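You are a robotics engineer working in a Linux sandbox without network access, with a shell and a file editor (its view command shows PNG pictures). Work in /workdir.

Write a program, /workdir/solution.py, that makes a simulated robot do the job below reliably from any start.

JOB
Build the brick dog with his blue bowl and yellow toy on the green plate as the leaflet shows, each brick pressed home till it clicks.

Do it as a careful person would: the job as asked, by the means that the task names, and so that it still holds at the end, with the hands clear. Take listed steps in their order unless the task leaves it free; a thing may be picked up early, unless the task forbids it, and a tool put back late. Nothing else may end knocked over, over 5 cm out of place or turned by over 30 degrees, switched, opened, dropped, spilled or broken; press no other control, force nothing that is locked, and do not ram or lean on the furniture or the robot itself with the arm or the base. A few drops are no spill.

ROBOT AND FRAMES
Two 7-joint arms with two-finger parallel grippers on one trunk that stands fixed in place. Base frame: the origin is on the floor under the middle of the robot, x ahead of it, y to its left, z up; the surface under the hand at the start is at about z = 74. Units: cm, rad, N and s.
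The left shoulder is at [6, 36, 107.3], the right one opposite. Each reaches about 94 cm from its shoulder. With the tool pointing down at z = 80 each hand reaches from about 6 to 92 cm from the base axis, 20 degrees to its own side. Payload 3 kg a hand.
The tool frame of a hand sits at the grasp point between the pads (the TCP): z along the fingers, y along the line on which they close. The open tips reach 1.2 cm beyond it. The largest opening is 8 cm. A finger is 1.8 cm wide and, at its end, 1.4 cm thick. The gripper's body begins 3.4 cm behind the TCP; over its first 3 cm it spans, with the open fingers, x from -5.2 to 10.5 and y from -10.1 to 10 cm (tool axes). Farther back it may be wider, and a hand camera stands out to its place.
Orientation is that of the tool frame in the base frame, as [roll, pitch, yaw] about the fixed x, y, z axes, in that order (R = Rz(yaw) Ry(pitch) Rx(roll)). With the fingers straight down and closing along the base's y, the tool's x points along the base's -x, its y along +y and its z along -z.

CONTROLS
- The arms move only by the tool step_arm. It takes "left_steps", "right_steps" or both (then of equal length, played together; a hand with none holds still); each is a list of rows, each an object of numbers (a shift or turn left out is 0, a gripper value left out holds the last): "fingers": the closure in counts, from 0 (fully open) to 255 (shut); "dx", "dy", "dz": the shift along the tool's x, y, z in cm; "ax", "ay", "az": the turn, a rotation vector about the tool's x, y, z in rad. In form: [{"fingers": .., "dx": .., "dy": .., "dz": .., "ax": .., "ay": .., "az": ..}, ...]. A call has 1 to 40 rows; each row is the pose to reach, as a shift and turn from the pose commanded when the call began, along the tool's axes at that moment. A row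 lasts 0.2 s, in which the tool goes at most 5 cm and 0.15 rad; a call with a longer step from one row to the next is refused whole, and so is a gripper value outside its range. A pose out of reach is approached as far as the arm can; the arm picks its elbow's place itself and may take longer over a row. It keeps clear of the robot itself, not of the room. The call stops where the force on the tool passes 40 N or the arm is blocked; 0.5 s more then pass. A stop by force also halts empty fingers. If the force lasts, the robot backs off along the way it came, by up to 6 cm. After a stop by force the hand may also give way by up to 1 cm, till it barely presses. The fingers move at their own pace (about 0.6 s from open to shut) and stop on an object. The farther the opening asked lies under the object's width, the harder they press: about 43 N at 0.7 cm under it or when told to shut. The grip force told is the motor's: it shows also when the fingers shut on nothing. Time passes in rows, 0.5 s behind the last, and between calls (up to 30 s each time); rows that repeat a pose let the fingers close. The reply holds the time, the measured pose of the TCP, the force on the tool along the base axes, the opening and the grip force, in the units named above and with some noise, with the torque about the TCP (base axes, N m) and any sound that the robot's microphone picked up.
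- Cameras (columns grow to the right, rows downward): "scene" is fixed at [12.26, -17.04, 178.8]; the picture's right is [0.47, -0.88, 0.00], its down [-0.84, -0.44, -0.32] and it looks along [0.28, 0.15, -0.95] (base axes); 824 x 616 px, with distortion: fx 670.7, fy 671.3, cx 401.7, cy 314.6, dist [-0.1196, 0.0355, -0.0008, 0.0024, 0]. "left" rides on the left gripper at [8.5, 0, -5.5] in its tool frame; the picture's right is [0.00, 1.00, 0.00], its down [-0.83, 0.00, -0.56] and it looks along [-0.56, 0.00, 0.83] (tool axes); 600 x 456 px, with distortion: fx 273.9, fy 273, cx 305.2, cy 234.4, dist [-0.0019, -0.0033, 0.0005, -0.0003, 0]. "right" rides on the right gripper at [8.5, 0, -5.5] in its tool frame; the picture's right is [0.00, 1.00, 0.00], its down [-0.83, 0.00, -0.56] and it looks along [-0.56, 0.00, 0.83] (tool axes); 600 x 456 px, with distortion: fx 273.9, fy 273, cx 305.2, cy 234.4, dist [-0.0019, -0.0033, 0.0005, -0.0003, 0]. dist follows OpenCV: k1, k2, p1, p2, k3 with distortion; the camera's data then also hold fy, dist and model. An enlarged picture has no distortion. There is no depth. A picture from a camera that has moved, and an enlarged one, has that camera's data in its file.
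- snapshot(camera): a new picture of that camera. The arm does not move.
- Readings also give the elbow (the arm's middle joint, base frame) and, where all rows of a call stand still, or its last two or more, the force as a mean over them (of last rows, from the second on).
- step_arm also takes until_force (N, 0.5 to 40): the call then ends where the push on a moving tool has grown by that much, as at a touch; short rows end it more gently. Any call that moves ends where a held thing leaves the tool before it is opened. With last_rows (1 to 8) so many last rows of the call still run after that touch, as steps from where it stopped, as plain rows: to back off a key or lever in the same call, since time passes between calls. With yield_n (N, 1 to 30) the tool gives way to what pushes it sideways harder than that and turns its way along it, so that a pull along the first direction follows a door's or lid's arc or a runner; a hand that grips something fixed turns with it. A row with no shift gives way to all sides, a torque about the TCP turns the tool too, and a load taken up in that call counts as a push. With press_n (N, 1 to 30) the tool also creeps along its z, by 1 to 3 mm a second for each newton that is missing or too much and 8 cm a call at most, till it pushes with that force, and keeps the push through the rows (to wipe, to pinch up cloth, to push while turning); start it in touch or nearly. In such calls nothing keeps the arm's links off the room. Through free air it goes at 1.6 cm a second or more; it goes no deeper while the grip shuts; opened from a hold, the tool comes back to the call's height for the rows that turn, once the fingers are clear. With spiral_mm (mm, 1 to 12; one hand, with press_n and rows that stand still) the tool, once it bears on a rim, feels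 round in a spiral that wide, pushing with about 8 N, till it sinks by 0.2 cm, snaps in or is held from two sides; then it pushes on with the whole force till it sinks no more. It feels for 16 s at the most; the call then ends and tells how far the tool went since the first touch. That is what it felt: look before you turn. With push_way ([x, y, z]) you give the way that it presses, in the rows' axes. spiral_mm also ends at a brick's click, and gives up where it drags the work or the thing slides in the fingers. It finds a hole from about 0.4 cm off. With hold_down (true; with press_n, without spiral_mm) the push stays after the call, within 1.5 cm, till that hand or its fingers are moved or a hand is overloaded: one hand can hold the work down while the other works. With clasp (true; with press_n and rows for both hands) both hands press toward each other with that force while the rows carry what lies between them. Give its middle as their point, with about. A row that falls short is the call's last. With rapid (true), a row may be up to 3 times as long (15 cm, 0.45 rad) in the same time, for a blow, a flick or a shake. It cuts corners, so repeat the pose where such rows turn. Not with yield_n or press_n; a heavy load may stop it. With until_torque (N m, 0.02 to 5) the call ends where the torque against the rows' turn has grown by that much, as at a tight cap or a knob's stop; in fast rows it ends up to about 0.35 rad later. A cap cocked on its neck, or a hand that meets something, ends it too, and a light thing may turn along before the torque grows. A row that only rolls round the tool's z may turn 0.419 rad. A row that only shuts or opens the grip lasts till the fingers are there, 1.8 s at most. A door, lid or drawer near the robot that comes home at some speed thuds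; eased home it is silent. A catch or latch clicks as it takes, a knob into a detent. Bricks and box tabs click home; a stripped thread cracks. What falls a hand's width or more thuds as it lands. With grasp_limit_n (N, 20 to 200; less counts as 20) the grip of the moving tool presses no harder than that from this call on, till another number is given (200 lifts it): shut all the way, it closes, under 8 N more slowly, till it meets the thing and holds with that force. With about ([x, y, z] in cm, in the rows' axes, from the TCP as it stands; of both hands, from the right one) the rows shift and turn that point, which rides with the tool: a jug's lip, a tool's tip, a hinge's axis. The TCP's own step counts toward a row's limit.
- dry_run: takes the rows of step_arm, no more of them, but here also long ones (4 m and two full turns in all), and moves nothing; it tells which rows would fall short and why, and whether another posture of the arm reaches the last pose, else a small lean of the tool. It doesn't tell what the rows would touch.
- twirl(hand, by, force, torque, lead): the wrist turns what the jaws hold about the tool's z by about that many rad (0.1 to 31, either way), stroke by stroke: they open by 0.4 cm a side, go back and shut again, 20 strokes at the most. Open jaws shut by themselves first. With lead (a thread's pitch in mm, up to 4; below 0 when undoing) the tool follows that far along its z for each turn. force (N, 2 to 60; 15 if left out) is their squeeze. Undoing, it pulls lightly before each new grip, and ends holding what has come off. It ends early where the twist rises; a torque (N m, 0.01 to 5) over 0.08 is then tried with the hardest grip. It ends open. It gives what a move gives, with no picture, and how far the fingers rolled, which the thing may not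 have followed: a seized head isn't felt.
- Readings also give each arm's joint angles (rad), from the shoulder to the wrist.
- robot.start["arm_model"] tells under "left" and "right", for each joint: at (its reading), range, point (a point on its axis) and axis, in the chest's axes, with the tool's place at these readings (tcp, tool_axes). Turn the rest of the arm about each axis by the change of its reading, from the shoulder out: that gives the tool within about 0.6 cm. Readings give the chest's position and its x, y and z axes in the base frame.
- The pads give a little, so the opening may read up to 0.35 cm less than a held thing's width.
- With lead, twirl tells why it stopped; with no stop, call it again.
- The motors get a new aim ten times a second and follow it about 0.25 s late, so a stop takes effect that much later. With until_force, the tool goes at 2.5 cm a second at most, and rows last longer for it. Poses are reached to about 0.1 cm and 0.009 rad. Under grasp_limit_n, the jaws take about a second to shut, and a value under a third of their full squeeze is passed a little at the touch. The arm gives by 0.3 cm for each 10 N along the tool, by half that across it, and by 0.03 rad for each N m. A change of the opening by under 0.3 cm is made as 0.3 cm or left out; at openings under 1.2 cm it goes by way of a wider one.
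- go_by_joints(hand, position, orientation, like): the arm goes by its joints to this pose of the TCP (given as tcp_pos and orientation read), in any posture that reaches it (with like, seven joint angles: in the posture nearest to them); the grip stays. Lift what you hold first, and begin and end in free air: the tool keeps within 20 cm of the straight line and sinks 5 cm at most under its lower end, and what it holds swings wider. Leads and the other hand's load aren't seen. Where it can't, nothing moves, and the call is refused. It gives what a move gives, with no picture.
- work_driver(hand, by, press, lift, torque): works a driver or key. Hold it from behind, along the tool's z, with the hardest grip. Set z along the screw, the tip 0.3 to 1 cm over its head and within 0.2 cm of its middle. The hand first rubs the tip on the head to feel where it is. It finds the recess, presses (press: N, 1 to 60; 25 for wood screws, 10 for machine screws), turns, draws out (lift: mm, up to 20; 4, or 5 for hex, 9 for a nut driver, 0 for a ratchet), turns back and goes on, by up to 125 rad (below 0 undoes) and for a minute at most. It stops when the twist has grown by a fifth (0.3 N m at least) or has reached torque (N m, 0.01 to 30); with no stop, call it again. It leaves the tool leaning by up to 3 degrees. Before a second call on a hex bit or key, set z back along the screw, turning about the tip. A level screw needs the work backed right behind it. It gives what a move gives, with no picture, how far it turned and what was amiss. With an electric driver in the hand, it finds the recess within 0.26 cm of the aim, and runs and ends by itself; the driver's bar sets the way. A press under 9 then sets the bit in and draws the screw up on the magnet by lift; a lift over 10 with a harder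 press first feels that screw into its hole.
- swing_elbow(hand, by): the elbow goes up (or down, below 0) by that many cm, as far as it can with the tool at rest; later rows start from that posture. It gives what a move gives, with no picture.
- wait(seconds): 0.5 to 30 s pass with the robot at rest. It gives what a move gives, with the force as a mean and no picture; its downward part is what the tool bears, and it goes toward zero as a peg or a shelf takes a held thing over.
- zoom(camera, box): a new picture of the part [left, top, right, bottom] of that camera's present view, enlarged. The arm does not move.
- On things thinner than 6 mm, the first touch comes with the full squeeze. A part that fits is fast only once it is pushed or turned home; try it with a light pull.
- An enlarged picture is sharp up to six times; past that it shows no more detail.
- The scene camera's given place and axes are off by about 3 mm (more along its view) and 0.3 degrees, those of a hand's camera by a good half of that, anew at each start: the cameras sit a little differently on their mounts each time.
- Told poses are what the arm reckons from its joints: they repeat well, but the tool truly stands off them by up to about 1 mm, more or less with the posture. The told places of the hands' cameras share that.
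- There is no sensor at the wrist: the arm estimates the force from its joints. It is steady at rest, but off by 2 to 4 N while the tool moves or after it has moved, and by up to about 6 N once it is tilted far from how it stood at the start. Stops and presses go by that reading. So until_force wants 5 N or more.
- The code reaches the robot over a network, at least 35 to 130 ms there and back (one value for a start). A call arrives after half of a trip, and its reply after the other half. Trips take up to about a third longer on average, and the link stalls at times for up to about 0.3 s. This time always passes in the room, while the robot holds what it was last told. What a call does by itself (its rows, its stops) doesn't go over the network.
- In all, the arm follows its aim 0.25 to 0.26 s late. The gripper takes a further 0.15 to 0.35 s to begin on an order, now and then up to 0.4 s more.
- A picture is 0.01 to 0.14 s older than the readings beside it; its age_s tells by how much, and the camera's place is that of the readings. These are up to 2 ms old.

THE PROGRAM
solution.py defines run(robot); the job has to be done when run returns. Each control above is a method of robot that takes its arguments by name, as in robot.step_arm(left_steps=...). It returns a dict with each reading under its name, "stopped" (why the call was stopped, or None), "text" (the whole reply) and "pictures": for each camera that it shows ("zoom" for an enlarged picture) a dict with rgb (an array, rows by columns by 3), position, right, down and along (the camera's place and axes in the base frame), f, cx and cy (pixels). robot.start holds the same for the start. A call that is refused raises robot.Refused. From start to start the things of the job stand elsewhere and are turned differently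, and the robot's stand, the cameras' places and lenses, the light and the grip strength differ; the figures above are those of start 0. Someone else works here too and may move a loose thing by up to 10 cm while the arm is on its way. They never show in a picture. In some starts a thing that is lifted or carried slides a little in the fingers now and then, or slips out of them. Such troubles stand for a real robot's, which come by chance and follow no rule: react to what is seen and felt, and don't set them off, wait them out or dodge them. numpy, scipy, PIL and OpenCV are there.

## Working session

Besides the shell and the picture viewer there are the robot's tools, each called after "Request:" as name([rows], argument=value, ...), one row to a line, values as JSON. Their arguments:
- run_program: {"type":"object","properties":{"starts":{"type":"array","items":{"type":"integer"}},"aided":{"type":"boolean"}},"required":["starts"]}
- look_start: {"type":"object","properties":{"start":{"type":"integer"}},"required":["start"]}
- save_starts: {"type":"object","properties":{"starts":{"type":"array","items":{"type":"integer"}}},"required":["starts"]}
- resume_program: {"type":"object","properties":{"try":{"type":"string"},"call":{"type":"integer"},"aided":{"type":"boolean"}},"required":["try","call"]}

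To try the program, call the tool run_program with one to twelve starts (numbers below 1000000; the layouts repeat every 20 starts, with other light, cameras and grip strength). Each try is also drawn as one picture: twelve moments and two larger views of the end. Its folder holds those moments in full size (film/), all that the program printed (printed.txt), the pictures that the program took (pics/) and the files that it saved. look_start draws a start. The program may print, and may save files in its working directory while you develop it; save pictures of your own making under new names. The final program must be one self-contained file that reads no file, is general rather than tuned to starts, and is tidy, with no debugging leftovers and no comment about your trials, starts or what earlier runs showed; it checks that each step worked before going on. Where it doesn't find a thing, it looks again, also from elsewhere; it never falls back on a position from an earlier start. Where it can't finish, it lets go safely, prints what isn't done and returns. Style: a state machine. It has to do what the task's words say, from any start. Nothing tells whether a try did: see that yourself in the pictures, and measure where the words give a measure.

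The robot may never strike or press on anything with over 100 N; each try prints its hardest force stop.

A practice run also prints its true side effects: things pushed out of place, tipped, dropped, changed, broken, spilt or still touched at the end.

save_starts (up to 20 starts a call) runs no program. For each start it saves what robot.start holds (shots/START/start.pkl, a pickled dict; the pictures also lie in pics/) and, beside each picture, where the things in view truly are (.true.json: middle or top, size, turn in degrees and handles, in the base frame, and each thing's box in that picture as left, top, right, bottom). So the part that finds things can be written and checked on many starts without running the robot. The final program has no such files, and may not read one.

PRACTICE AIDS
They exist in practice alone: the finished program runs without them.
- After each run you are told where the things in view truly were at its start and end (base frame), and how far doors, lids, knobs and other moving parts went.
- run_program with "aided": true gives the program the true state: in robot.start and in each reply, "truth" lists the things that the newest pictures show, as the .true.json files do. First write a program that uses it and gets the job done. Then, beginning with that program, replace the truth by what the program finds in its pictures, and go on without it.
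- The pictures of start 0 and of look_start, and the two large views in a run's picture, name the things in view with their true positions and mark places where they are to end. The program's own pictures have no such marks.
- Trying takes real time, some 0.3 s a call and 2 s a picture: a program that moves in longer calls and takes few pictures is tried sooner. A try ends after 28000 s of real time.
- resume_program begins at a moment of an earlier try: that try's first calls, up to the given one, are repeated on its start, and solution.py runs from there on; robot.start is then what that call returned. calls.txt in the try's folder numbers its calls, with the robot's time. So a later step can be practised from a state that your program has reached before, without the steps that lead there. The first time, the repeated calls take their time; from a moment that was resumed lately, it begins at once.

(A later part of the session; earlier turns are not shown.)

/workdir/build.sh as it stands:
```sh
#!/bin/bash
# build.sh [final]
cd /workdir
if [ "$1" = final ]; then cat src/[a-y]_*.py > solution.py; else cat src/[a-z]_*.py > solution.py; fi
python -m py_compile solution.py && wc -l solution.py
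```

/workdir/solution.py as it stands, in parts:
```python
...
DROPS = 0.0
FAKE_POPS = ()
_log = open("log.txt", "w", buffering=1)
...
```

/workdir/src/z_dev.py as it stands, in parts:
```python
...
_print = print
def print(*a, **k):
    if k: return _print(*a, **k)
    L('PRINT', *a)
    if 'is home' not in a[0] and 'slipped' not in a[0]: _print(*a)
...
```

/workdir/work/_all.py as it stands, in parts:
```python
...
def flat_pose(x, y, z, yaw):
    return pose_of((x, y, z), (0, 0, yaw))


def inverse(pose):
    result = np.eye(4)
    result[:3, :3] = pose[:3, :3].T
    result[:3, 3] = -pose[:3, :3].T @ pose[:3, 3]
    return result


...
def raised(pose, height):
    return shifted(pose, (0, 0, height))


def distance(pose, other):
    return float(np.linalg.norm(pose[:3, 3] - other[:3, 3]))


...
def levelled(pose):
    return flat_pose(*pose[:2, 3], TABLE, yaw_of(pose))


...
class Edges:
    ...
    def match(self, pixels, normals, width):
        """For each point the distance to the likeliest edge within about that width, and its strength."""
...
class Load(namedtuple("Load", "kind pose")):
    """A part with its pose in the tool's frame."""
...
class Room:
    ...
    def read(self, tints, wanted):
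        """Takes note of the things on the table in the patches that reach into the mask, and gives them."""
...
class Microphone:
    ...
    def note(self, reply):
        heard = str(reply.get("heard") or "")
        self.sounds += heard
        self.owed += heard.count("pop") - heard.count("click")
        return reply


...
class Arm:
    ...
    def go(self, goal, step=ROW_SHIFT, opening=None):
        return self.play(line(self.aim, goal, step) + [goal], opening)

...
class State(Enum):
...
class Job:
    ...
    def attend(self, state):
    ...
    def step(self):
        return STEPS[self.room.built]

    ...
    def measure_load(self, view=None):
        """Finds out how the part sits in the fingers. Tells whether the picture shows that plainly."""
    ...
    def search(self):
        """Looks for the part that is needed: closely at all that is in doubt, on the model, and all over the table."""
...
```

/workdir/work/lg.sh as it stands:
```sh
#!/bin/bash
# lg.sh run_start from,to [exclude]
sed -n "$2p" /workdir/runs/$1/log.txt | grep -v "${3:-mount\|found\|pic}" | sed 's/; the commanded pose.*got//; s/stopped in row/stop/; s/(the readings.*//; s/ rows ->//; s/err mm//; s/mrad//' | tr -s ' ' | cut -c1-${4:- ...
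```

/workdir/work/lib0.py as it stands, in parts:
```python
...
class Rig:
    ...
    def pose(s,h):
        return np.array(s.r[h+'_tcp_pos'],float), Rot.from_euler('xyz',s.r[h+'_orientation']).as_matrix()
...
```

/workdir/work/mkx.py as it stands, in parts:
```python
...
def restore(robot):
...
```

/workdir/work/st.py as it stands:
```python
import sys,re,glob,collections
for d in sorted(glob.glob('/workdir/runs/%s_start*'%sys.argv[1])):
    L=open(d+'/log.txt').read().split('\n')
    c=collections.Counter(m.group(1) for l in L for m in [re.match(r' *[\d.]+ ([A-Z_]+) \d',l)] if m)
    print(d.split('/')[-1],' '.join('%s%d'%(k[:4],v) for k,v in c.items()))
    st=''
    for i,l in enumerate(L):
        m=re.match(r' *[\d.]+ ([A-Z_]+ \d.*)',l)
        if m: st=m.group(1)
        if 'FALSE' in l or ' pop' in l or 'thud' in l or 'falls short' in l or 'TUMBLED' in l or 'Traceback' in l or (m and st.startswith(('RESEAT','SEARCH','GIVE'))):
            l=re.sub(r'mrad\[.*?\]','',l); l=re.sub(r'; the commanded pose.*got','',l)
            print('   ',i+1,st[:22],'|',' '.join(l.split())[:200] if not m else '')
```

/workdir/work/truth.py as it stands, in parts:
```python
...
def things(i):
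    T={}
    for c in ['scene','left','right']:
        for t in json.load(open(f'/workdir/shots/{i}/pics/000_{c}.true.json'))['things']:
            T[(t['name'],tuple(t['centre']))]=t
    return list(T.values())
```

```bash
cd /workdir && cat > work/x11.py <<'E'
def run(robot):
    job = restore(robot)
    job.calibrated = True
    arm, room = job.arm, job.room
    job.microphone.note(robot.start)
    thing = min((t for t in room.things if t.kind == job.step.kind), key=lambda t: distance(t.pose, arm.tool))
    room.things.remove(thing)
    arm.load = min((Load(thing.kind, inverse(arm.tool) @ levelled(thing.pose) @ flat_pose(0, 0, 0, k * np.pi / 2)) for k in range(4)), key=lambda l: -l.pose[1, 1])
    arm.go(raised(arm.aim, 4.0), 1.4)
    job.measure_load()
    state = State.CARRY
    while state is not State.DONE and not (room.built == 11 and state is State.APPROACH):
        state = job.attend(state)
    _print("owed", job.microphone.owed)
E
python work/mkx.py work/x11.py 036_start73/v127 && echo ok
```

```text
2521 solution.py
ok
```

Request:
resume_program(try="036_start73", call=356)

```text
start 73: the program ran to its end; ended at 523 s after 38 calls; force stops 0; side effects: none; picture: runs/039_start73/film.png
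truly, at the start (base frame, cm): green base plate middle [46.2, -14.8, 74.5], turned -166.0 degrees; white two-by-two brick middle [65.2, -25.3, 75.2], turned -6.0 degrees; white two-by-two brick middle [37.7, -54.1, 75.2], turned -149.0 degrees; blue two-by-two brick middle [33.1, -37.8, 75.2], turned 173.0 degrees; yellow two-by-two brick middle [69.8, 4.1, 75.2], turned -70.0 degrees; brown two-by-eight building plate middle [54.4, -51.9, 74.5], turned -173.0 degrees; orange two-by-two building plate middle [44.2, -33.7, 74.5], turned -177.0 degrees; brown two-by-four brick middle [46.0, -43.7, 75.2], turned -46.0 degrees; white two-by-two brick middle [33.4, -26.8, 75.2], turned -59.0 degrees; brown two-by-two brick middle [61.1, 14.2, 75.2], turned -127.0 degrees; black two-by-two building plate middle [61.0, 1.0, 74.5], turned -3.0 degrees; red two-by-two building plate middle [35.4, -45.2, 74.5], turned 67.0 degrees; brown one-by-two brick middle [41.0, -1.5, 75.2], turned 43.0 degrees; beige two-by-three brick middle [49.2, 23.6, 75.2], turned 68.0 degrees; white one-by-two building plate middle [65.2, -34.8, 74.5], turned -176.0 degrees; black one-by-two building plate middle [39.7, 16.3, 74.5], turned 12.0 degrees
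truly, at the end (base frame, cm): green base plate middle [46.2, -15.0, 74.5], turned -166.0 degrees; white two-by-two brick middle [40.0, -16.5, 75.8], turned 104.0 degrees; white two-by-two brick middle [49.3, -14.2, 75.8], turned -76.0 degrees; blue two-by-two brick middle [53.2, -9.9, 75.8], turned -166.0 degrees; yellow two-by-two brick middle [54.8, -16.1, 75.8], turned -76.0 degrees; brown two-by-eight building plate middle [44.7, -15.3, 77.1], turned -166.0 degrees; orange two-by-two building plate middle [53.2, -9.9, 77.1], turned -166.0 degrees; brown two-by-four brick middle [41.6, -16.1, 78.4], turned -166.0 degrees; white two-by-two brick middle [46.2, -15.0, 78.4], turned 14.0 degrees; brown two-by-two brick middle [61.1, 14.2, 75.2], turned -127.0 degrees; black two-by-two building plate middle [43.1, -15.7, 79.6], turned 14.0 degrees; red two-by-two building plate middle [49.3, -14.2, 79.7], turned 104.0 degrees; brown one-by-two brick middle [41.0, -1.5, 75.2], turned 43.0 degrees; beige two-by-three brick middle [49.2, 23.6, 75.2], turned 68.0 degrees; white one-by-two building plate middle [65.2, -34.8, 74.5], turned -176.0 degrees; black one-by-two building plate middle [39.7, 16.3, 74.5], turned 12.0 degrees
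owed 0
```

```bash
cd /workdir && work/lg.sh 039_start73 1,200 "mount\|found\|pic\|load\|model" 140 | tail -42
```

```text
 470.1 r 4 [ 35.32 -45.19 79.36] h-23 [-0.4 0.2 0.6] [0 2 0] F [-1.5, -0.1, -0.2] o 3.06 j0.2/-0.3/0.3 
 470.1 CARRY 10 red 2x2 plate
 472.9 r 10 [ 49.23 -13.99 86.47] h14 [-0.1 -0.1 -1. ] [-4 -4 5] F [-2.4, -0.8, 0.2] o 3.06 j0.6/-0.3/0.4 
 472.9 ALIGN 10 red 2x2 plate
 475.7 r 4 [ 49.09 -13.96 83.53] h14 [ 0.3 -0.1 0.4] [ 1 -1 1] F [-0.7, -0.3, -0.4] o 3.06 j0.5/-0.4/0.5 
 477.2 r 5 [ 49.09 -13.96 81.53] h14 [-0.2 0. 0.3] [1 0 1] F [-1.6, 0.5, 1.8] o 3.06 j0.5/-0.4/0.5 until
 477.2 PRESS 10 red 2x2 plate
 479.0 r 4 [ 49.1 -13.96 81.1 ] h14 [ 0.2 0.1 -0.4] [0 0 3] F [-1.3, 0.6, 2.7] o 3.06 j0.5/-0.4/0.5 
 480.2 r 3 [ 49.1 -13.96 80.65] h14 [ 0.2 0.2 -1.3] [0 0 3] F [-2.8, -0.9, 6.2] o 3.06 j0.5/-0.4/0.5 
 483.0 r 11 [ 49.1 -13.96 80.68] h14 [-0.6 -0.5 -0.8] [0 0 3] F [-1.4, 0.0, 4.5] o 3.06 j0.5/-0.5/0.6 
 484.4 r 4 [ 48.96 -14.03 80.13] h14 [-2. -0.1 -4.4] [-2 -7 3] F [1.2, 1.5, 11.4] o 3.06 j0.5/-0.5/0.6 
 485.4 r 2 [ 48.96 -14.03 79.94] h14 [-1.6 -0.2 -4.7] [-2 -5 5] F [0.9, 0.9, 12.8] o 3.06 j0.5/-0.5/0.6 click 
 486.4 r 2 [ 49.1 -13.96 80.38] h14 [ 0. -0.5 -0.3] [0 0 3] F [-1.0, 0.1, 2.5] o 3.06 j0.5/-0.5/0.6 
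 487.6 r 1 [ 49.1 -13.96 80.38] h14 [ 0. -0.5 -0.3] [0 0 3] F [-0.8, -0.2, 2.0] o 4.08 j0.5/-0.5/0.6 
 489.0 r 4 [ 49.1 -13.98 87.39] h14 [ 0.7 0.3 -0.2] [ 0 -1 2] F [-1.2, 0.5, -0.6] o 4.08 j0.6/-0.2/0.4 
 489.0 VERIFY 10 red 2x2 plate
 489.0 PRINT 11 of 17: the red 2x2 plate is home.
 489.0 CHOOSE 11 brown 1x2 brick
 489.0 suspects [10, 9, 7, 6, 4, 2] owed 1
 489.0 GO_OVER 11 brown 1x2 brick
 493.6 r 13 [ 36. -54. 108.] h-0 [ 0.4 -0.2 0.9] [-2 -4 -1] F [-0.6, -0.8, 0.1] o 4.08 j0.1/0.1/-0.6 
 498.3 l 20 [ 49.12 -14.01 86.37] h14 [1.2 0.4 0.5] [-2 1 0] F [1.0, 0.3, -0.3] o 0.0 j0.2/-0.2/1.2 
 502.0 l 10 [ 48.94 -14.14 82.18] h14 [-0.1 -0.4 -0.7] [-2 0 4] F [1.1, -0.2, 0.7] o 0.0 j0.2/-0.2/1.2 until
 504.2 l 8 [ 48.81 -13.99 80.96] h14 [-0.4 -1.4 -4.8] [ 2 -2 4] F [0.6, 1.8, 10.0] o 0.0 j0.2/-0.2/1.2 
 505.4 l 3 [ 48.8 -13.98 80.59] h14 [-0.6 -1.8 -8.4] [ 4 -4 4] F [-1.0, 3.6, 15.8] o 0.0 j0.2/-0.2/1.2 
 506.6 l 3 [ 48.77 -13.94 80.36] h14 [ -0.8 -2.3 -10.7] [ 6 -4 4] F [-2.0, 2.7, 20.8] o 0.0 j0.2/-0.2/1.2 
 507.6 l 2 [ 48.94 -14.14 81.4 ] h14 [ 0.2 -0. -0.5] [-2 0 4] F [1.7, -0.2, 0.9] o 0.0 j0.2/-0.2/1.2 
 509.0 l 4 [ 48.94 -14.14 86.4 ] h14 [-0.1 0.1 -0.1] [-2 0 4] F [0.8, 0.0, 0.4] o 0.0 j0.2/-0.2/1.2 
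 509.0 suspects [9, 7, 6, 4, 2] owed 1
 509.0 GO_OVER 11 brown 1x2 brick
 510.3 l 3 [ 42.74 -15.68 86.29] h14 [-0.2 -0.2 -0.1] [-2 -3 4] F [-0.2, 0.7, 0.6] o 0.0 j0.2/-0.2/1.3 
 513.1 l 10 [ 42.85 -15.78 82.18] h14 [ 0.4 -0.2 0.9] [-2 0 4] F [0.5, 0.3, 1.1] o 0.0 j0.2/-0.2/1.3 until
 515.9 l 11 [ 42.64 -15.49 80.31] h14 [ -0.7 -2.4 -10.9] [ 7 -5 -5] F [-0.2, 0.9, 21.3] o 0.0 j0.2/-0.2/1.3 click 
 516.9 l 2 [ 42.85 -15.78 81.37] h14 [-0. -0.3 -0.5] [-1 0 -5] F [-0.1, 0.5, 3.7] o 0.0 j0.2/-0.2/1.3 
 518.3 l 4 [ 42.85 -15.78 86.37] h14 [ 0.1 -0.1 0.1] [-2 0 -5] F [0.1, 0.8, 0.5] o 0.0 j0.2/-0.2/1.3 
 518.3 CHOOSE 11 brown 1x2 brick
 518.3 SEARCH 11 brown 1x2 brick
 522.5 l 18 [42.3 1.4 86. ] h-113 [0.1 0.1 0.2] [-2 2 0] F [-0.4, 0.5, 1.0] o 0.0 j0.6/-0.3/-1.0 
 522.5 + brown 1x2 brick [41.06 -1.21 73.96 y133.2] 0.89 
 522.5 CHOOSE 11 brown 1x2 brick
 522.5 plan left brown 1x2 brick cost 0.2 ready True cpu 0.0
```

```bash
cd /workdir && ./build.sh && sed -i 's/^FAKE_POPS = ()/FAKE_POPS = (5, 8, 13, 15, 17)/' solution.py && grep -n "^FAKE_POPS\|^DROPS\|^STOP_AT" solution.py
```

```text
2521 solution.py
2416:STOP_AT = 99
2417:DROPS = 0.0
2418:FAKE_POPS = (5, 8, 13, 15, 17)
```

Request:
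run_program(starts=[84,85,86,87,88,89])

```text
start 84: the program ran to its end; ended at 1106 s after 784 calls; force stops 1, the hardest at 40 N; side effects: none; picture: runs/040_start84/film.png
truly, at the start (base frame, cm): green base plate middle [55.9, 2.9, 74.5], turned 87.0 degrees; white two-by-two brick middle [64.6, -23.7, 75.2], turned 33.0 degrees; white two-by-two brick middle [45.4, -4.3, 75.2], turned 23.0 degrees; blue two-by-two brick middle [56.6, -17.8, 75.2], turned -37.0 degrees; yellow two-by-two brick middle [70.1, 2.1, 75.2], turned 134.0 degrees; brown two-by-eight building plate middle [48.5, -31.1, 74.5], turned 95.0 degrees; orange two-by-two building plate middle [37.3, 16.6, 74.5], turned 118.0 degrees; brown two-by-four brick middle [38.8, -26.6, 75.2], turned -16.0 degrees; white two-by-two brick middle [57.4, -45.9, 75.2], turned 1.0 degrees; brown two-by-two brick middle [60.7, 35.3, 75.2], turned -151.0 degrees; black two-by-two building plate middle [45.5, 10.8, 74.5], turned 67.0 degrees; red two-by-two building plate middle [55.3, -39.8, 74.5], turned -69.0 degrees; brown one-by-two brick middle [43.5, 34.6, 75.2], turned -25.0 degrees; beige two-by-three brick middle [52.0, 28.4, 75.2], turned 70.0 degrees; white one-by-two building plate middle [49.0, -13.2, 74.5], turned -10.0 degrees; black one-by-two building plate middle [46.0, 41.2, 74.5], turned 76.0 degrees
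truly, at the end (base frame, cm): green base plate middle [57.1, 1.7, 74.5], turned 88.0 degrees; white two-by-two brick middle [57.3, 8.1, 75.8], turned 88.0 degrees; white two-by-two brick middle [57.1, 1.7, 78.4], turned 88.0 degrees; blue two-by-two brick middle [60.0, -6.4, 75.8], turned -92.0 degrees; yellow two-by-two brick middle [53.6, -6.1, 75.8], turned 88.0 degrees; brown two-by-eight building plate middle [57.1, 3.3, 77.1], turned 88.0 degrees; orange two-by-two building plate middle [60.0, -6.4, 77.1], turned 88.0 degrees; brown two-by-four brick middle [57.2, 6.5, 78.4], turned 88.0 degrees; white two-by-two brick middle [57.0, -1.5, 75.8], turned -2.0 degrees; brown two-by-two brick middle [57.0, -1.5, 78.4], turned 178.0 degrees; black two-by-two building plate middle [57.2, 4.9, 79.7], turned -2.0 degrees; red two-by-two building plate middle [57.0, -1.5, 79.7], turned -2.0 degrees; brown one-by-two brick middle [57.3, 8.9, 80.3], turned -2.0 degrees; beige two-by-three brick middle [56.9, -2.3, 80.9], turned 88.0 degrees; white one-by-two building plate middle [57.3, 8.9, 81.6], turned -2.0 degrees; black one-by-two building plate middle [56.9, -3.9, 82.2], turned -2.0 degrees
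A joint has not been heard to click, though all that can be reached was pressed again.
A joint has not been heard to click, though all that can be reached was pressed again.
A joint has not been heard to click, though all that can be reached was pressed again.
A joint has not been heard to click, though all that can be reached was pressed again.
A joint has not been heard to click, though all that can be reached was pressed again.
The dog, his bowl and his toy are built.

start 85: the program ran to its end; ended at 974 s after 754 calls; force stops 0; side effects: none; picture: runs/040_start85/film.png
truly, at the start (base frame, cm): green base plate middle [49.5, -8.8, 74.5], turned -108.0 degrees; white two-by-two brick middle [55.6, -23.6, 75.2], turned 151.0 degrees; white two-by-two brick middle [67.9, -8.8, 75.2], turned -125.0 degrees; blue two-by-two brick middle [40.7, -24.5, 75.2], turned -126.0 degrees; yellow two-by-two brick middle [70.2, 21.5, 75.2], turned 41.0 degrees; brown two-by-eight building plate middle [58.3, -48.1, 74.5], turned -16.0 degrees; orange two-by-two building plate middle [35.8, 7.7, 74.5], turned -45.0 degrees; brown two-by-four brick middle [66.3, -26.7, 75.2], turned 163.0 degrees; white two-by-two brick middle [74.7, -36.1, 75.2], turned 114.0 degrees; brown two-by-two brick middle [46.7, 23.8, 75.2], turned 0.0 degrees; black two-by-two building plate middle [52.1, 6.2, 74.5], turned -151.0 degrees; red two-by-two building plate middle [52.9, -32.1, 74.5], turned -126.0 degrees; brown one-by-two brick middle [54.6, 22.5, 75.2], turned 95.0 degrees; beige two-by-three brick middle [53.5, 15.9, 75.2], turned 132.0 degrees; white one-by-two building plate middle [60.9, -7.8, 74.5], turned 112.0 degrees; black one-by-two building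 plate middle [62.9, 13.7, 74.5], turned 176.0 degrees
truly, at the end (base frame, cm): green base plate middle [50.7, -8.4, 74.5], turned -108.0 degrees; white two-by-two brick middle [48.7, -14.5, 75.8], turned 162.0 degrees; white two-by-two brick middle [51.6, -5.4, 75.8], turned -108.0 degrees; blue two-by-two brick middle [50.0, 0.2, 75.8], turned -108.0 degrees; yellow two-by-two brick middle [56.1, -1.7, 75.8], turned 72.0 degrees; brown two-by-eight building plate middle [50.2, -9.9, 77.1], turned 72.0 degrees; orange two-by-two building plate middle [50.0, 0.2, 77.1], turned -18.0 degrees; brown two-by-four brick middle [49.2, -13.0, 78.4], turned -108.0 degrees; white two-by-two brick middle [50.7, -8.4, 78.4], turned 162.0 degrees; brown two-by-two brick middle [51.7, -5.3, 82.9], turned -18.0 degrees; black two-by-two building plate middle [49.7, -11.4, 79.7], turned -108.0 degrees; red two-by-two building plate middle [51.7, -5.3, 79.7], turned -108.0 degrees; brown one-by-two brick middle [48.5, -15.3, 80.3], turned -17.0 degrees; beige two-by-three brick middle [51.9, -4.6, 80.9], turned 72.0 degrees; white one-by-two building plate middle [48.5, -15.3, 81.6], turned -17.0 degrees; black one-by-two building plate middle [52.4, -3.0, 82.2], turned 162.0 degrees
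A joint has not been heard to click, though all that can be reached was pressed again.
A joint has not been heard to click, though all that can be reached was pressed again.
A joint has not been heard to click, though all that can be reached was pressed again.
A joint has not been heard to click, though all that can be reached was pressed again.
A joint has not been heard to click, though all that can be reached was pressed again.
The dog, his bowl and his toy are built.

start 86: the program ran to its end; ended at 1288 s after 834 calls; force stops 0; side effects: none; picture: runs/040_start86/film.png
truly, at the start (base frame, cm): green base plate middle [47.2, -16.0, 74.5], turned 162.0 degrees; white two-by-two brick middle [38.3, -44.8, 75.2], turned -4.0 degrees; white two-by-two brick middle [33.0, -19.6, 75.2], turned -100.0 degrees; blue two-by-two brick middle [46.5, -28.0, 75.2], turned 108.0 degrees; yellow two-by-two brick middle [63.6, -2.6, 75.2], turned 132.0 degrees; brown two-by-eight building plate middle [52.3, -34.9, 74.5], turned -162.0 degrees; orange two-by-two building plate middle [40.6, 30.6, 74.5], turned -64.0 degrees; brown two-by-four brick middle [33.5, -37.8, 75.2], turned -42.0 degrees; white two-by-two brick middle [39.9, -2.6, 75.2], turned 112.0 degrees; brown two-by-two brick middle [49.3, -3.5, 75.2], turned -161.0 degrees; black two-by-two building plate middle [39.9, 7.9, 74.5], turned -112.0 degrees; red two-by-two building plate middle [53.6, -49.5, 74.5], turned 21.0 degrees; brown one-by-two brick middle [44.3, 17.0, 75.2], turned -157.0 degrees; beige two-by-three brick middle [50.1, 3.4, 75.2], turned -18.0 degrees; white one-by-two building plate middle [55.0, -4.6, 74.5], turned 8.0 degrees; black one-by-two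 building plate middle [48.2, 10.4, 74.5], turned 96.0 degrees
truly, at the end (base frame, cm): green base plate middle [48.5, -15.9, 74.5], turned 163.0 degrees; white two-by-two brick middle [51.5, -16.9, 75.8], turned 73.0 degrees; white two-by-two brick middle [48.5, -15.9, 78.4], turned -107.0 degrees; blue two-by-two brick middle [57.0, -15.3, 75.8], turned 163.0 degrees; yellow two-by-two brick middle [55.1, -21.4, 75.8], turned 73.0 degrees; brown two-by-eight building plate middle [46.9, -15.5, 77.1], turned 163.0 degrees; orange two-by-two building plate middle [57.0, -15.3, 77.1], turned -17.0 degrees; brown two-by-four brick middle [43.9, -14.5, 78.4], turned 163.0 degrees; white two-by-two brick middle [42.4, -14.0, 75.8], turned 163.0 degrees; brown two-by-two brick middle [51.5, -16.9, 78.4], turned 163.0 degrees; black two-by-two building plate middle [45.4, -15.0, 79.7], turned -107.0 degrees; red two-by-two building plate middle [51.5, -16.9, 79.7], turned 73.0 degrees; brown one-by-two brick middle [41.6, -13.8, 80.3], turned -107.0 degrees; beige two-by-three brick middle [52.3, -17.1, 80.9], turned -17.0 degrees; white one-by-two building plate middle [41.6, -13.8, 81.6], turned -107.0 degrees; black one-by-two building plate middle [53.9, -17.6, 82.2], turned -107.0 degrees
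A joint has not been heard to click, though all that can be reached was pressed again.
A joint has not been heard to click, though all that can be reached was pressed again.
A joint has not been heard to click, though all that can be reached was pressed again.
A joint has not been heard to click, though all that can be reached was pressed again.
A joint has not been heard to click, though all that can be reached was pressed again.
The dog, his bowl and his toy are built.

start 87: the program ran to its end; ended at 1614 s after 1051 calls; force stops 0; side effects: none; picture: runs/040_start87/film.png
truly, at the start (base frame, cm): green base plate middle [57.2, -7.6, 74.5], turned 6.0 degrees; white two-by-two brick middle [59.5, -28.7, 75.2], turned -163.0 degrees; white two-by-two brick middle [53.9, -40.4, 75.2], turned 153.0 degrees; blue two-by-two brick middle [76.0, -29.0, 75.2], turned -78.0 degrees; yellow two-by-two brick middle [67.2, -22.7, 75.2], turned -5.0 degrees; brown two-by-eight building plate middle [61.3, -54.5, 74.5], turned 161.0 degrees; orange two-by-two building plate middle [68.6, -17.2, 74.5], turned -128.0 degrees; brown two-by-four brick middle [49.1, -34.3, 75.2], turned -165.0 degrees; white two-by-two brick middle [47.0, -18.7, 75.2], turned -14.0 degrees; brown two-by-two brick middle [53.5, 19.9, 75.2], turned 15.0 degrees; black two-by-two building plate middle [70.2, 24.7, 74.5], turned 11.0 degrees; red two-by-two building plate middle [44.2, -46.8, 74.5], turned -76.0 degrees; brown one-by-two brick middle [55.8, 30.9, 75.2], turned -165.0 degrees; beige two-by-three brick middle [66.6, 2.9, 75.2], turned 56.0 degrees; white one-by-two building plate middle [60.0, -17.1, 74.5], turned -175.0 degrees; black one-by-two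 building plate middle [43.9, 6.9, 74.5], turned 89.0 degrees
truly, at the end (base frame, cm): green base plate middle [59.1, -7.9, 74.5], turned 4.0 degrees; white two-by-two brick middle [62.3, -7.7, 75.8], turned -86.0 degrees; white two-by-two brick middle [59.1, -7.9, 78.4], turned -176.0 degrees; blue two-by-two brick middle [66.9, -4.2, 75.8], turned 4.0 degrees; yellow two-by-two brick middle [67.3, -10.6, 75.8], turned -86.0 degrees; brown two-by-eight building plate middle [57.5, -8.0, 77.1], turned -176.0 degrees; orange two-by-two building plate middle [66.9, -4.2, 77.1], turned -86.0 degrees; brown two-by-four brick middle [54.4, -8.3, 78.4], turned 4.0 degrees; white two-by-two brick middle [52.8, -8.4, 75.8], turned 94.0 degrees; brown two-by-two brick middle [62.4, -7.7, 82.9], turned -86.0 degrees; black two-by-two building plate middle [56.0, -8.2, 79.7], turned -86.0 degrees; red two-by-two building plate middle [62.4, -7.7, 79.7], turned -86.0 degrees; brown one-by-two brick middle [52.0, -8.4, 80.3], turned 94.0 degrees; beige two-by-three brick middle [63.2, -7.6, 80.9], turned 4.0 degrees; white one-by-two building plate middle [52.0, -8.4, 81.6], turned -86.0 degrees; black one-by-two building plate middle [64.8, -7.5, 82.2], turned -86.0 degrees
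A joint has not been heard to click, though all that can be reached was pressed again.
A joint has not been heard to click, though all that can be reached was pressed again.
A joint has not been heard to click, though all that can be reached was pressed again.
A joint has not been heard to click, though all that can be reached was pressed again.
A joint has not been heard to click, though all that can be reached was pressed again.
The dog, his bowl and his toy are built.

start 88: the program ran to its end; ended at 1129 s after 757 calls; force stops 0; side effects: none; picture: runs/040_start88/film.png
truly, at the start (base frame, cm): green base plate middle [42.0, -13.4, 74.5], turned -92.0 degrees; white two-by-two brick middle [44.8, -37.5, 75.2], turned -160.0 degrees; white two-by-two brick middle [59.6, -38.6, 75.2], turned 132.0 degrees; blue two-by-two brick middle [32.3, -55.9, 75.2], turned 26.0 degrees; yellow two-by-two brick middle [52.3, -5.8, 75.2], turned -98.0 degrees; brown two-by-eight building plate middle [56.2, -22.1, 74.5], turned 114.0 degrees; orange two-by-two building plate middle [51.6, 11.2, 74.5], turned 62.0 degrees; brown two-by-four brick middle [30.6, -20.2, 75.2], turned 48.0 degrees; white two-by-two brick middle [33.8, -32.7, 75.2], turned 15.0 degrees; brown two-by-two brick middle [34.5, 1.9, 75.2], turned -164.0 degrees; black two-by-two building plate middle [34.5, 30.0, 74.5], turned -119.0 degrees; red two-by-two building plate middle [52.2, -49.7, 74.5], turned -32.0 degrees; brown one-by-two brick middle [54.5, 3.7, 75.2], turned 171.0 degrees; beige two-by-three brick middle [38.5, 14.2, 75.2], turned 82.0 degrees; white one-by-two building plate middle [46.2, -47.6, 74.5], turned 176.0 degrees; black one-by-two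 building plate middle [30.9, 14.3, 74.5], turned -38.0 degrees
truly, at the end (base frame, cm): green base plate middle [42.5, -14.1, 74.5], turned -91.0 degrees; white two-by-two brick middle [42.6, -7.7, 75.8], turned -91.0 degrees; white two-by-two brick middle [42.4, -17.3, 75.8], turned 179.0 degrees; blue two-by-two brick middle [45.6, -22.1, 75.8], turned -1.0 degrees; yellow two-by-two brick middle [39.2, -22.0, 75.8], turned -1.0 degrees; brown two-by-eight building plate middle [42.5, -12.5, 77.1], turned 89.0 degrees; orange two-by-two building plate middle [45.6, -22.1, 77.1], turned -1.0 degrees; brown two-by-four brick middle [42.6, -9.3, 78.4], turned 89.0 degrees; white two-by-two brick middle [42.5, -14.1, 78.4], turned 89.0 degrees; brown two-by-two brick middle [42.4, -17.3, 78.4], turned 179.0 degrees; black two-by-two building plate middle [42.5, -10.9, 79.7], turned 179.0 degrees; red two-by-two building plate middle [42.5, -17.3, 79.7], turned 89.0 degrees; brown one-by-two brick middle [42.6, -6.9, 80.3], turned 179.0 degrees; beige two-by-three brick middle [42.4, -18.1, 80.9], turned 89.0 degrees; white one-by-two building plate middle [42.6, -6.9, 81.6], turned 179.0 degrees; black one-by-two building plate middle [42.4, -19.7, 82.2], turned -1.0 degrees
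A joint has not been heard to click, though all that can be reached was pressed again.
A joint has not been heard to click, though all that can be reached was pressed again.
A joint has not been heard to click, though all that can be reached was pressed again.
A joint has not been heard to click, though all that can be reached was pressed again.
A joint has not been heard to click, though all that can be reached was pressed again.
The dog, his bowl and his toy are built.

start 89: the program ran to its end; ended at 1152 s after 793 calls; force stops 0; side effects: none; picture: runs/040_start89/film.png
truly, at the start (base frame, cm): green base plate middle [55.4, -3.1, 74.5], turned -98.0 degrees; white two-by-two brick middle [65.4, -20.3, 75.2], turned 106.0 degrees; white two-by-two brick middle [61.3, -29.9, 75.2], turned 133.0 degrees; blue two-by-two brick middle [37.0, -28.5, 75.2], turned -82.0 degrees; yellow two-by-two brick middle [42.2, -0.4, 75.2], turned -59.0 degrees; brown two-by-eight building plate middle [59.2, -41.4, 74.5], turned -178.0 degrees; orange two-by-two building plate middle [48.7, 13.8, 74.5], turned -9.0 degrees; brown two-by-four brick middle [57.4, -21.5, 75.2], turned -152.0 degrees; white two-by-two brick middle [43.2, -28.4, 75.2], turned -17.0 degrees; brown two-by-two brick middle [68.5, -7.3, 75.2], turned 27.0 degrees; black two-by-two building plate middle [45.9, 33.5, 74.5], turned -135.0 degrees; red two-by-two building plate middle [48.9, -46.9, 74.5], turned -63.0 degrees; brown one-by-two brick middle [65.9, 8.9, 75.2], turned -141.0 degrees; beige two-by-three brick middle [55.7, 14.6, 75.2], turned 97.0 degrees; white one-by-two building plate middle [48.6, -36.5, 74.5], turned 113.0 degrees; black one-by-two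 building plate middle [54.7, 25.3, 74.5], turned -103.0 degrees
truly, at the end (base frame, cm): green base plate middle [56.1, -3.4, 74.5], turned -98.0 degrees; white two-by-two brick middle [57.1, 3.0, 75.8], turned -98.0 degrees; white two-by-two brick middle [55.7, -6.5, 75.8], turned 172.0 degrees; blue two-by-two brick middle [58.1, -11.8, 75.8], turned -98.0 degrees; yellow two-by-two brick middle [51.8, -10.8, 75.8], turned -8.0 degrees; brown two-by-eight building plate middle [56.4, -1.8, 77.1], turned -98.0 degrees; orange two-by-two building plate middle [58.1, -11.8, 77.1], turned -8.0 degrees; brown two-by-four brick middle [56.8, 1.4, 78.4], turned -98.0 degrees; white two-by-two brick middle [56.1, -3.4, 78.4], turned -8.0 degrees; brown two-by-two brick middle [55.7, -6.6, 82.9], turned 82.0 degrees; black two-by-two building plate middle [56.6, -0.2, 79.7], turned 172.0 degrees; red two-by-two building plate middle [55.7, -6.6, 79.7], turned -8.0 degrees; brown one-by-two brick middle [57.2, 3.7, 80.3], turned -8.0 degrees; beige two-by-three brick middle [55.6, -7.4, 80.9], turned 82.0 degrees; white one-by-two building plate middle [57.2, 3.7, 81.6], turned 172.0 degrees; black one-by-two building plate middle [55.3, -9.0, 82.2], turned 172.0 degrees
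A joint has not been heard to click, though all that can be reached was pressed again.
A joint has not been heard to click, though all that can be reached was pressed again.
A joint has not been heard to click, though all that can be reached was pressed again.
A joint has not been heard to click, though all that can be reached was pressed again.
A joint has not been heard to click, though all that can be reached was pressed again.
The dog, his bowl and his toy are built.
```

```bash
cd /workdir && python3 - <<'E'
import glob,re
import numpy as np
for f in sorted(glob.glob('runs/040_start*/log.txt')):
    state=''; n=0; fmax=0; lat=0; sus=None
    print(f)
    lines=open(f).read().split('\n')
    for i,l in enumerate(lines):
        m=re.match(r'\s*[\d.]+ ([A-Z_]+) (\d+) ',l)
        if m and m.group(1)!='PRINT':
            state=m.group(1)+' '+m.group(2); n+= m.group(1)=='GO_OVER'
        if 'suspects' in l: sus=l.split('suspects')[1]
        F=re.search(r'F \[(.*?)\]',l)
        if F and state.startswith('GO_OVER'):
            v=np.array(eval(F.group(1))); fmax=max(fmax,v[2]); lat=max(lat,np.hypot(*v[:2]))
            if 'click' in l or 'pop' in l or 'FALSE' in l or np.hypot(*v[:2])>8: print('  ',i+1,state,sus,' '.join(l.split())[:190])
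        elif 'pop' in l or 'FALSE' in l: print('  ',i+1,state,' '.join(l.split())[:190])
    print('   go-overs',n,'fmax',fmax,'lateral',round(lat,1))
E
python work/st.py 040 | cut -c1-220
```

```text
runs/040_start84/log.txt
   640 GO_OVER 8  [6, 5, 4, 2] owed 1 469.6 l 3 rows -> [55.76 7.3 78.99] h-93 err mm[ -1.1 3.7 -17.2] mrad[-6 2 1] F [0.2, -1.9, 1.4] o 1.0 j0.7/-0.8/-0.6 stopped in row 3 (left hand): the force on the tool passed its limit at 
   go-overs 38 fmax 38.3 lateral 7.3
runs/040_start85/log.txt
   go-overs 38 fmax 40.3 lateral 7.7
runs/040_start86/log.txt
   612 GO_OVER 8  [6, 5, 4, 2] owed 1 489.9 l 4 rows -> [ 42.57 -14.08 79.27] h-17 err mm[ -2.5 -2.3 -14.7] mrad[-1 -5 -1] F [-3.1, 7.7, 29.4] o 0.0 j-0.0/0.0/0.6
   613 GO_OVER 8  [6, 5, 4, 2] owed 1 491.1 l 3 rows -> [ 42.52 -14.01 78.9 ] h-17 err mm[ -3.2 -2.9 -18.4] mrad[ 1 -9 -1] F [-2.5, 8.0, 34.7] o 0.0 j-0.0/0.0/0.6
   1401 GO_OVER 17  [14] owed 1 1169.1 r 2 rows -> [ 53.73 -17.75 83.91] h-18 err mm[-0.1 0.1 -0.6] mrad[ 3 -4 5] F [0.4, 0.6, 1.7] o 0.0 j-0.8/0.6/0.3 pop
   1412 GO_OVER 17  [16, 15, 13, 9, 7, 6, 4, 2] owed 2 1178.7 r 6 rows -> [ 50.19 -16.63 86.94] h-18 err mm[-0.3 0.6 -2.4] mrad[-2 2 -1] F [-0.7, 0.3, 6.2] o 0.0 j-0.9/0.4/0.4 click
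   go-overs 46 fmax 39.8 lateral 8.4
runs/040_start87/log.txt
   98 GRASP 0 86.3 r 7 rows -> [ 46.98 -18.65 75.86] h76 err mm[ 0.3 -0.4 -13. ] mrad[-4 0 3] F [-0.3, -1.1, 2.5] o 4.81 j-0.2/0.4/-1.2 stopped in row 6 (right hand): the force on the tool changed by as m
   1204 GO_OVER 15  [14] owed 1 927.1 r 4 rows -> [63. -7.37 83.47] h5 err mm[-1.3 0.2 -4.7] mrad[ 2 -2 5] F [-3.4, -1.2, 11.1] o 0.0 j-0.8/0.8/-0.1 pop
   1231 GO_OVER 15  [12, 9, 7, 6, 4, 2] owed 2 965.7 r 7 rows -> [60.62 -7.67 82.93] h4 err mm[-0.1 0.8 -4. ] mrad[ 2 -2 2] F [-4.9, -1.8, 9.0] o 0.0 j-0.1/0.1/0.3 click
   1415 GO_OVER 17  [15, 13, 9, 7, 6, 4, 2, 14] owed 1 1137.2 r 4 rows -> [62.3 -7.41 84.42] h4 err mm[-0.2 0.6 -8.4] mrad[-1 -6 -1] F [-0.2, -2.4, 15.8] o 0.0 j-0.1/0.2/0.3 pop
   1428 GO_OVER 17  [16, 13, 9, 7, 6, 4, 2, 14] owed 2 1148.0 r 3 rows -> [59.97 -7.54 86.41] h4 err mm[-0.8 0.7 -7.8] mrad[-4 -5 1] F [-4.1, -0.6, 17.1] o 0.0 j-0.2/0.1/0.3 click
   1510 GO_OVER 17  [14] owed 1 1249.1 r 3 rows -> [63.85 -7.33 83.48] h4 err mm[-1. 0.5 -4.6] mrad[ 1 -2 3] F [1.4, 0.5, 8.8] o 0.0 j-0.8/0.8/-0.1 pop
   1525 GO_OVER 17  [16, 15, 13, 9, 7, 6, 4, 2] owed 2 1262.2 r 2 rows -> [60.25 -7.51 87.13] h4 err mm[ 0.4 0.1 -0.9] mrad[-2 0 -2] F [-2.0, -0.4, 2.2] o 0.0 j-0.9/0.7/-0.0 click
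   1535 GO_OVER 17  [15, 13, 9, 7, 6, 4, 2] owed 1 1271.0 r 4 rows -> [62.57 -7.47 84.45] h4 err mm[ 0.1 0.3 -8.2] mrad[-6 -6 5] F [0.0, -0.3, 16.5] o 0.0 j-0.8/0.7/-0.0 pop
   1549 GO_OVER 17  [16, 13, 9, 7, 6, 4, 2, 14] owed 2 1282.9 r 3 rows -> [60.22 -7.62 86.23] h4 err mm[-0. 1.2 -9.4] mrad[-4 -3 -2] F [-5.5, -0.8, 22.1] o 0.0 j-0.9/0.7/-0.0 click
   1631 GO_OVER 17  [14] owed 1 1381.1 r 4 rows -> [64.25 -7.49 83.46] h4 err mm[-0.6 0.6 -4.8] mrad[-6 -7 0] F [-0.8, 1.2, 11.1] o 0.0 j-0.8/0.7/-0.0 pop
   1643 GO_OVER 17  [16, 15, 13, 9, 7, 6, 4, 2] owed 2 1390.6 r 7 rows -> [60.53 -7.7 86.77] h4 err mm[-0.2 1. -4.2] mrad[-6 -2 4] F [-4.0, 0.5, 7.9] o 0.0 j-0.8/0.7/0.0 click
   1654 GO_OVER 17  [15, 13, 9, 7, 6, 4, 2] owed 1 1400.4 r 4 rows -> [62.92 -7.56 84.42] h4 err mm[ 0.1 0.8 -8.3] mrad[ 2 -4 0] F [-3.6, -0.4, 17.2] o 0.0 j-0.8/0.7/0.0 pop
   1667 GO_OVER 17  [16, 13, 9, 7, 6, 4, 2, 14] owed 2 1410.8 r 3 rows -> [60.6 -7.64 86.39] h4 err mm[-0.7 1.4 -7.8] mrad[-4 -3 1] F [-5.1, 0.3, 18.2] o 0.0 j-0.8/0.7/0.0 click
   1747 GO_OVER 17  [14] owed 1 1505.8 r 4 rows -> [64.81 -7.53 83.44] h4 err mm[-0.8 0. -4.8] mrad[-2 -3 -3] F [-3.2, 0.1, 8.8] o 0.0 j-2.2/-1.0/0.9 pop
   1759 GO_OVER 17  [16, 15, 13, 9, 7, 6, 4, 2] owed 2 1515.6 r 7 rows -> [61.09 -7.77 86.77] h4 err mm[ 0. 0.6 -3.8] mrad[ 4 -2 0] F [-1.2, 0.3, 9.4] o 0.0 j-2.1/-0.9/1.0 click
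   go-overs 74 fmax 39.1 lateral 7.6
runs/040_start88/log.txt
   go-overs 38 fmax 38.2 lateral 7.6
runs/040_start89/log.txt
   966 GO_OVER 13  [9, 7, 6, 4, 2] owed 1 705.3 l 4 rows -> [55.81 0.29 79.93] h-99 err mm[ -1. 2.6 -14.5] mrad[-7 0 -2] F [-7.2, 6.1, 27.8] o 0.0 j0.2/-0.2/-0.9
   967 GO_OVER 13  [9, 7, 6, 4, 2] owed 1 706.5 l 3 rows -> [55.73 0.34 79.56] h-99 err mm[ -1.4 3.4 -18.2] mrad[-11 -1 -2] F [-6.3, 7.2, 35.2] o 0.0 j0.2/-0.2/-1.0
   go-overs 38 fmax 38.7 lateral 9.6
040_start84 SURV1 CALI1 TAKE1 CHOO27 APPR21 RECO3 SCAN4 GRAS19 CARR18 ALIG17 PRES17 VERI17 PRIN17 SEAR1 GO_O38 FINI1
    132 SCAN 0 white 2x2 brick | 106.9 + white 2x2 brick [37.01 -0.82 76.37 y124.0] 0.75 TUMBLED up[ 0.5 0.31 -0.81]
    229 SEARCH 2 yellow 2x2 br | 
    359 SCAN 4 orange 2x2 plat | 261.8 + orange 2x2 plate [51.80 1.70 75.17 y6.7] 0.88 TUMBLED up[-0.03 -0. 1. ]
    368 APPROACH 4 orange 2x2  | 266.5 + orange 2x2 plate [51.83 1.71 75.06 y6.7] 0.89 TUMBLED up[-0.02 -0. 1. ]
    640 GO_OVER 8 brown 2x2 br | 469.6 l 3 rows -> [55.76 7.3 78.99] h-93 err mm[ -1.1 3.7 -17.2] F [0.2, -1.9, 1.4] o 1.0 j0.7/-0.8/-0.6 stopped in row 3 (left hand): the force on the tool passed its limit at 40 N (the 
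040_start85 SURV1 CALI1 TAKE1 CHOO24 APPR18 GRAS18 CARR18 ALIG17 PRES17 VERI17 PRIN17 GO_O38 SET_1 FINI1
040_start86 SURV1 CALI1 TAKE1 CHOO26 APPR19 GRAS19 CARR19 RECO2 ALIG17 PRES17 VERI17 PRIN17 SEAR1 GO_O46 FINI1
    122 RECOVER 0 white 2x2 br | 102.3 + white 2x2 brick [35.78 -18.14 74.40 y112.5] 0.94 TUMBLED up[-0.21 -0.08 0.98]
    218 SEARCH 2 yellow 2x2 br | 
    547 APPROACH 7 white 2x2 b | 438.8 + white 2x2 brick [35.38 -18.26 76.32 y24.9] 0.52 TUMBLED up[-0. 0. -1.]
    550 APPROACH 7 white 2x2 b | 438.8 + white 2x2 brick [35.95 -17.98 74.34 y24.8] 0.95 TUMBLED up[-0.2 -0.1 0.97]
    1401 GO_OVER 17  | 1169.1 r 2 rows -> [ 53.73 -17.75 83.91] h-18 err mm[-0.1 0.1 -0.6] F [0.4, 0.6, 1.7] o 0.0 j-0.8/0.6/0.3 pop
040_start87 SURV1 CALI1 TAKE1 CHOO27 APPR21 GRAS19 CARR17 ALIG17 PRES18 VERI17 PRIN17 GO_O74 RECO1 SCAN1 SEAR2 RESE2 FIRM1 FINI1
    98 GRASP 0 white 2x2 bric | 86.3 r 7 rows -> [ 46.98 -18.65 75.86] h76 err mm[ 0.3 -0.4 -13. ] F [-0.3, -1.1, 2.5] o 4.81 j-0.2/0.4/-1.2 stopped in row 6 (right hand): the force on the tool changed by as much as was 
    1007 SCAN 14 black 1x2 plat | 739.4 + black 1x2 plate [66.80 -6.52 75.46 y88.1] 0.53 TUMBLED up[ 0.81 -0.28 0.52]
    1009 SEARCH 14 black 1x2 pl | 
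    1016 SEARCH 14 black 1x2 pl | 
    1067 RESEAT 14 black 1x2 pl | 
    1083 RESEAT 14 black 1x2 pl | 
    1204 GO_OVER 15 brown 2x2 b | 927.1 r 4 rows -> [63. -7.37 83.47] h5 err mm[-1.3 0.2 -4.7] F [-3.4, -1.2, 11.1] o 0.0 j-0.8/0.8/-0.1 pop
    1415 GO_OVER 17  | 1137.2 r 4 rows -> [62.3 -7.41 84.42] h4 err mm[-0.2 0.6 -8.4] F [-0.2, -2.4, 15.8] o 0.0 j-0.1/0.2/0.3 pop
    1510 GO_OVER 17  | 1249.1 r 3 rows -> [63.85 -7.33 83.48] h4 err mm[-1. 0.5 -4.6] F [1.4, 0.5, 8.8] o 0.0 j-0.8/0.8/-0.1 pop
    1535 GO_OVER 17  | 1271.0 r 4 rows -> [62.57 -7.47 84.45] h4 err mm[ 0.1 0.3 -8.2] F [0.0, -0.3, 16.5] o 0.0 j-0.8/0.7/-0.0 pop
    1631 GO_OVER 17  | 1381.1 r 4 rows -> [64.25 -7.49 83.46] h4 err mm[-0.6 0.6 -4.8] F [-0.8, 1.2, 11.1] o 0.0 j-0.8/0.7/-0.0 pop
    1654 GO_OVER 17  | 1400.4 r 4 rows -> [62.92 -7.56 84.42] h4 err mm[ 0.1 0.8 -8.3] F [-3.6, -0.4, 17.2] o 0.0 j-0.8/0.7/0.0 pop
    1747 GO_OVER 17  | 1505.8 r 4 rows -> [64.81 -7.53 83.44] h4 err mm[-0.8 0. -4.8] F [-3.2, 0.1, 8.8] o 0.0 j-2.2/-1.0/0.9 pop
040_start88 SURV1 CALI1 TAKE1 CHOO23 APPR17 GRAS17 CARR17 ALIG17 PRES17 VERI17 PRIN17 GO_O38 FINI1
040_start89 SURV1 CALI1 TAKE1 CHOO28 APPR21 GRAS20 CARR20 RECO2 SCAN1 ALIG17 PRES17 VERI17 PRIN17 GO_O38 SET_1 SEAR1 FINI1
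    125 SCAN 0 white 2x2 brick | 100.8 + white 2x2 brick [56.88 1.61 75.10 y77.7] 0.96 TUMBLED up[-0.01 -0. 1. ]
    134 APPROACH 0 white 2x2 b | 105.8 + white 2x2 brick [56.91 1.65 75.07 y77.9] 0.98 TUMBLED up[-0. -0. 1.]
    1214 SEARCH 15 brown 2x2 br | 
```

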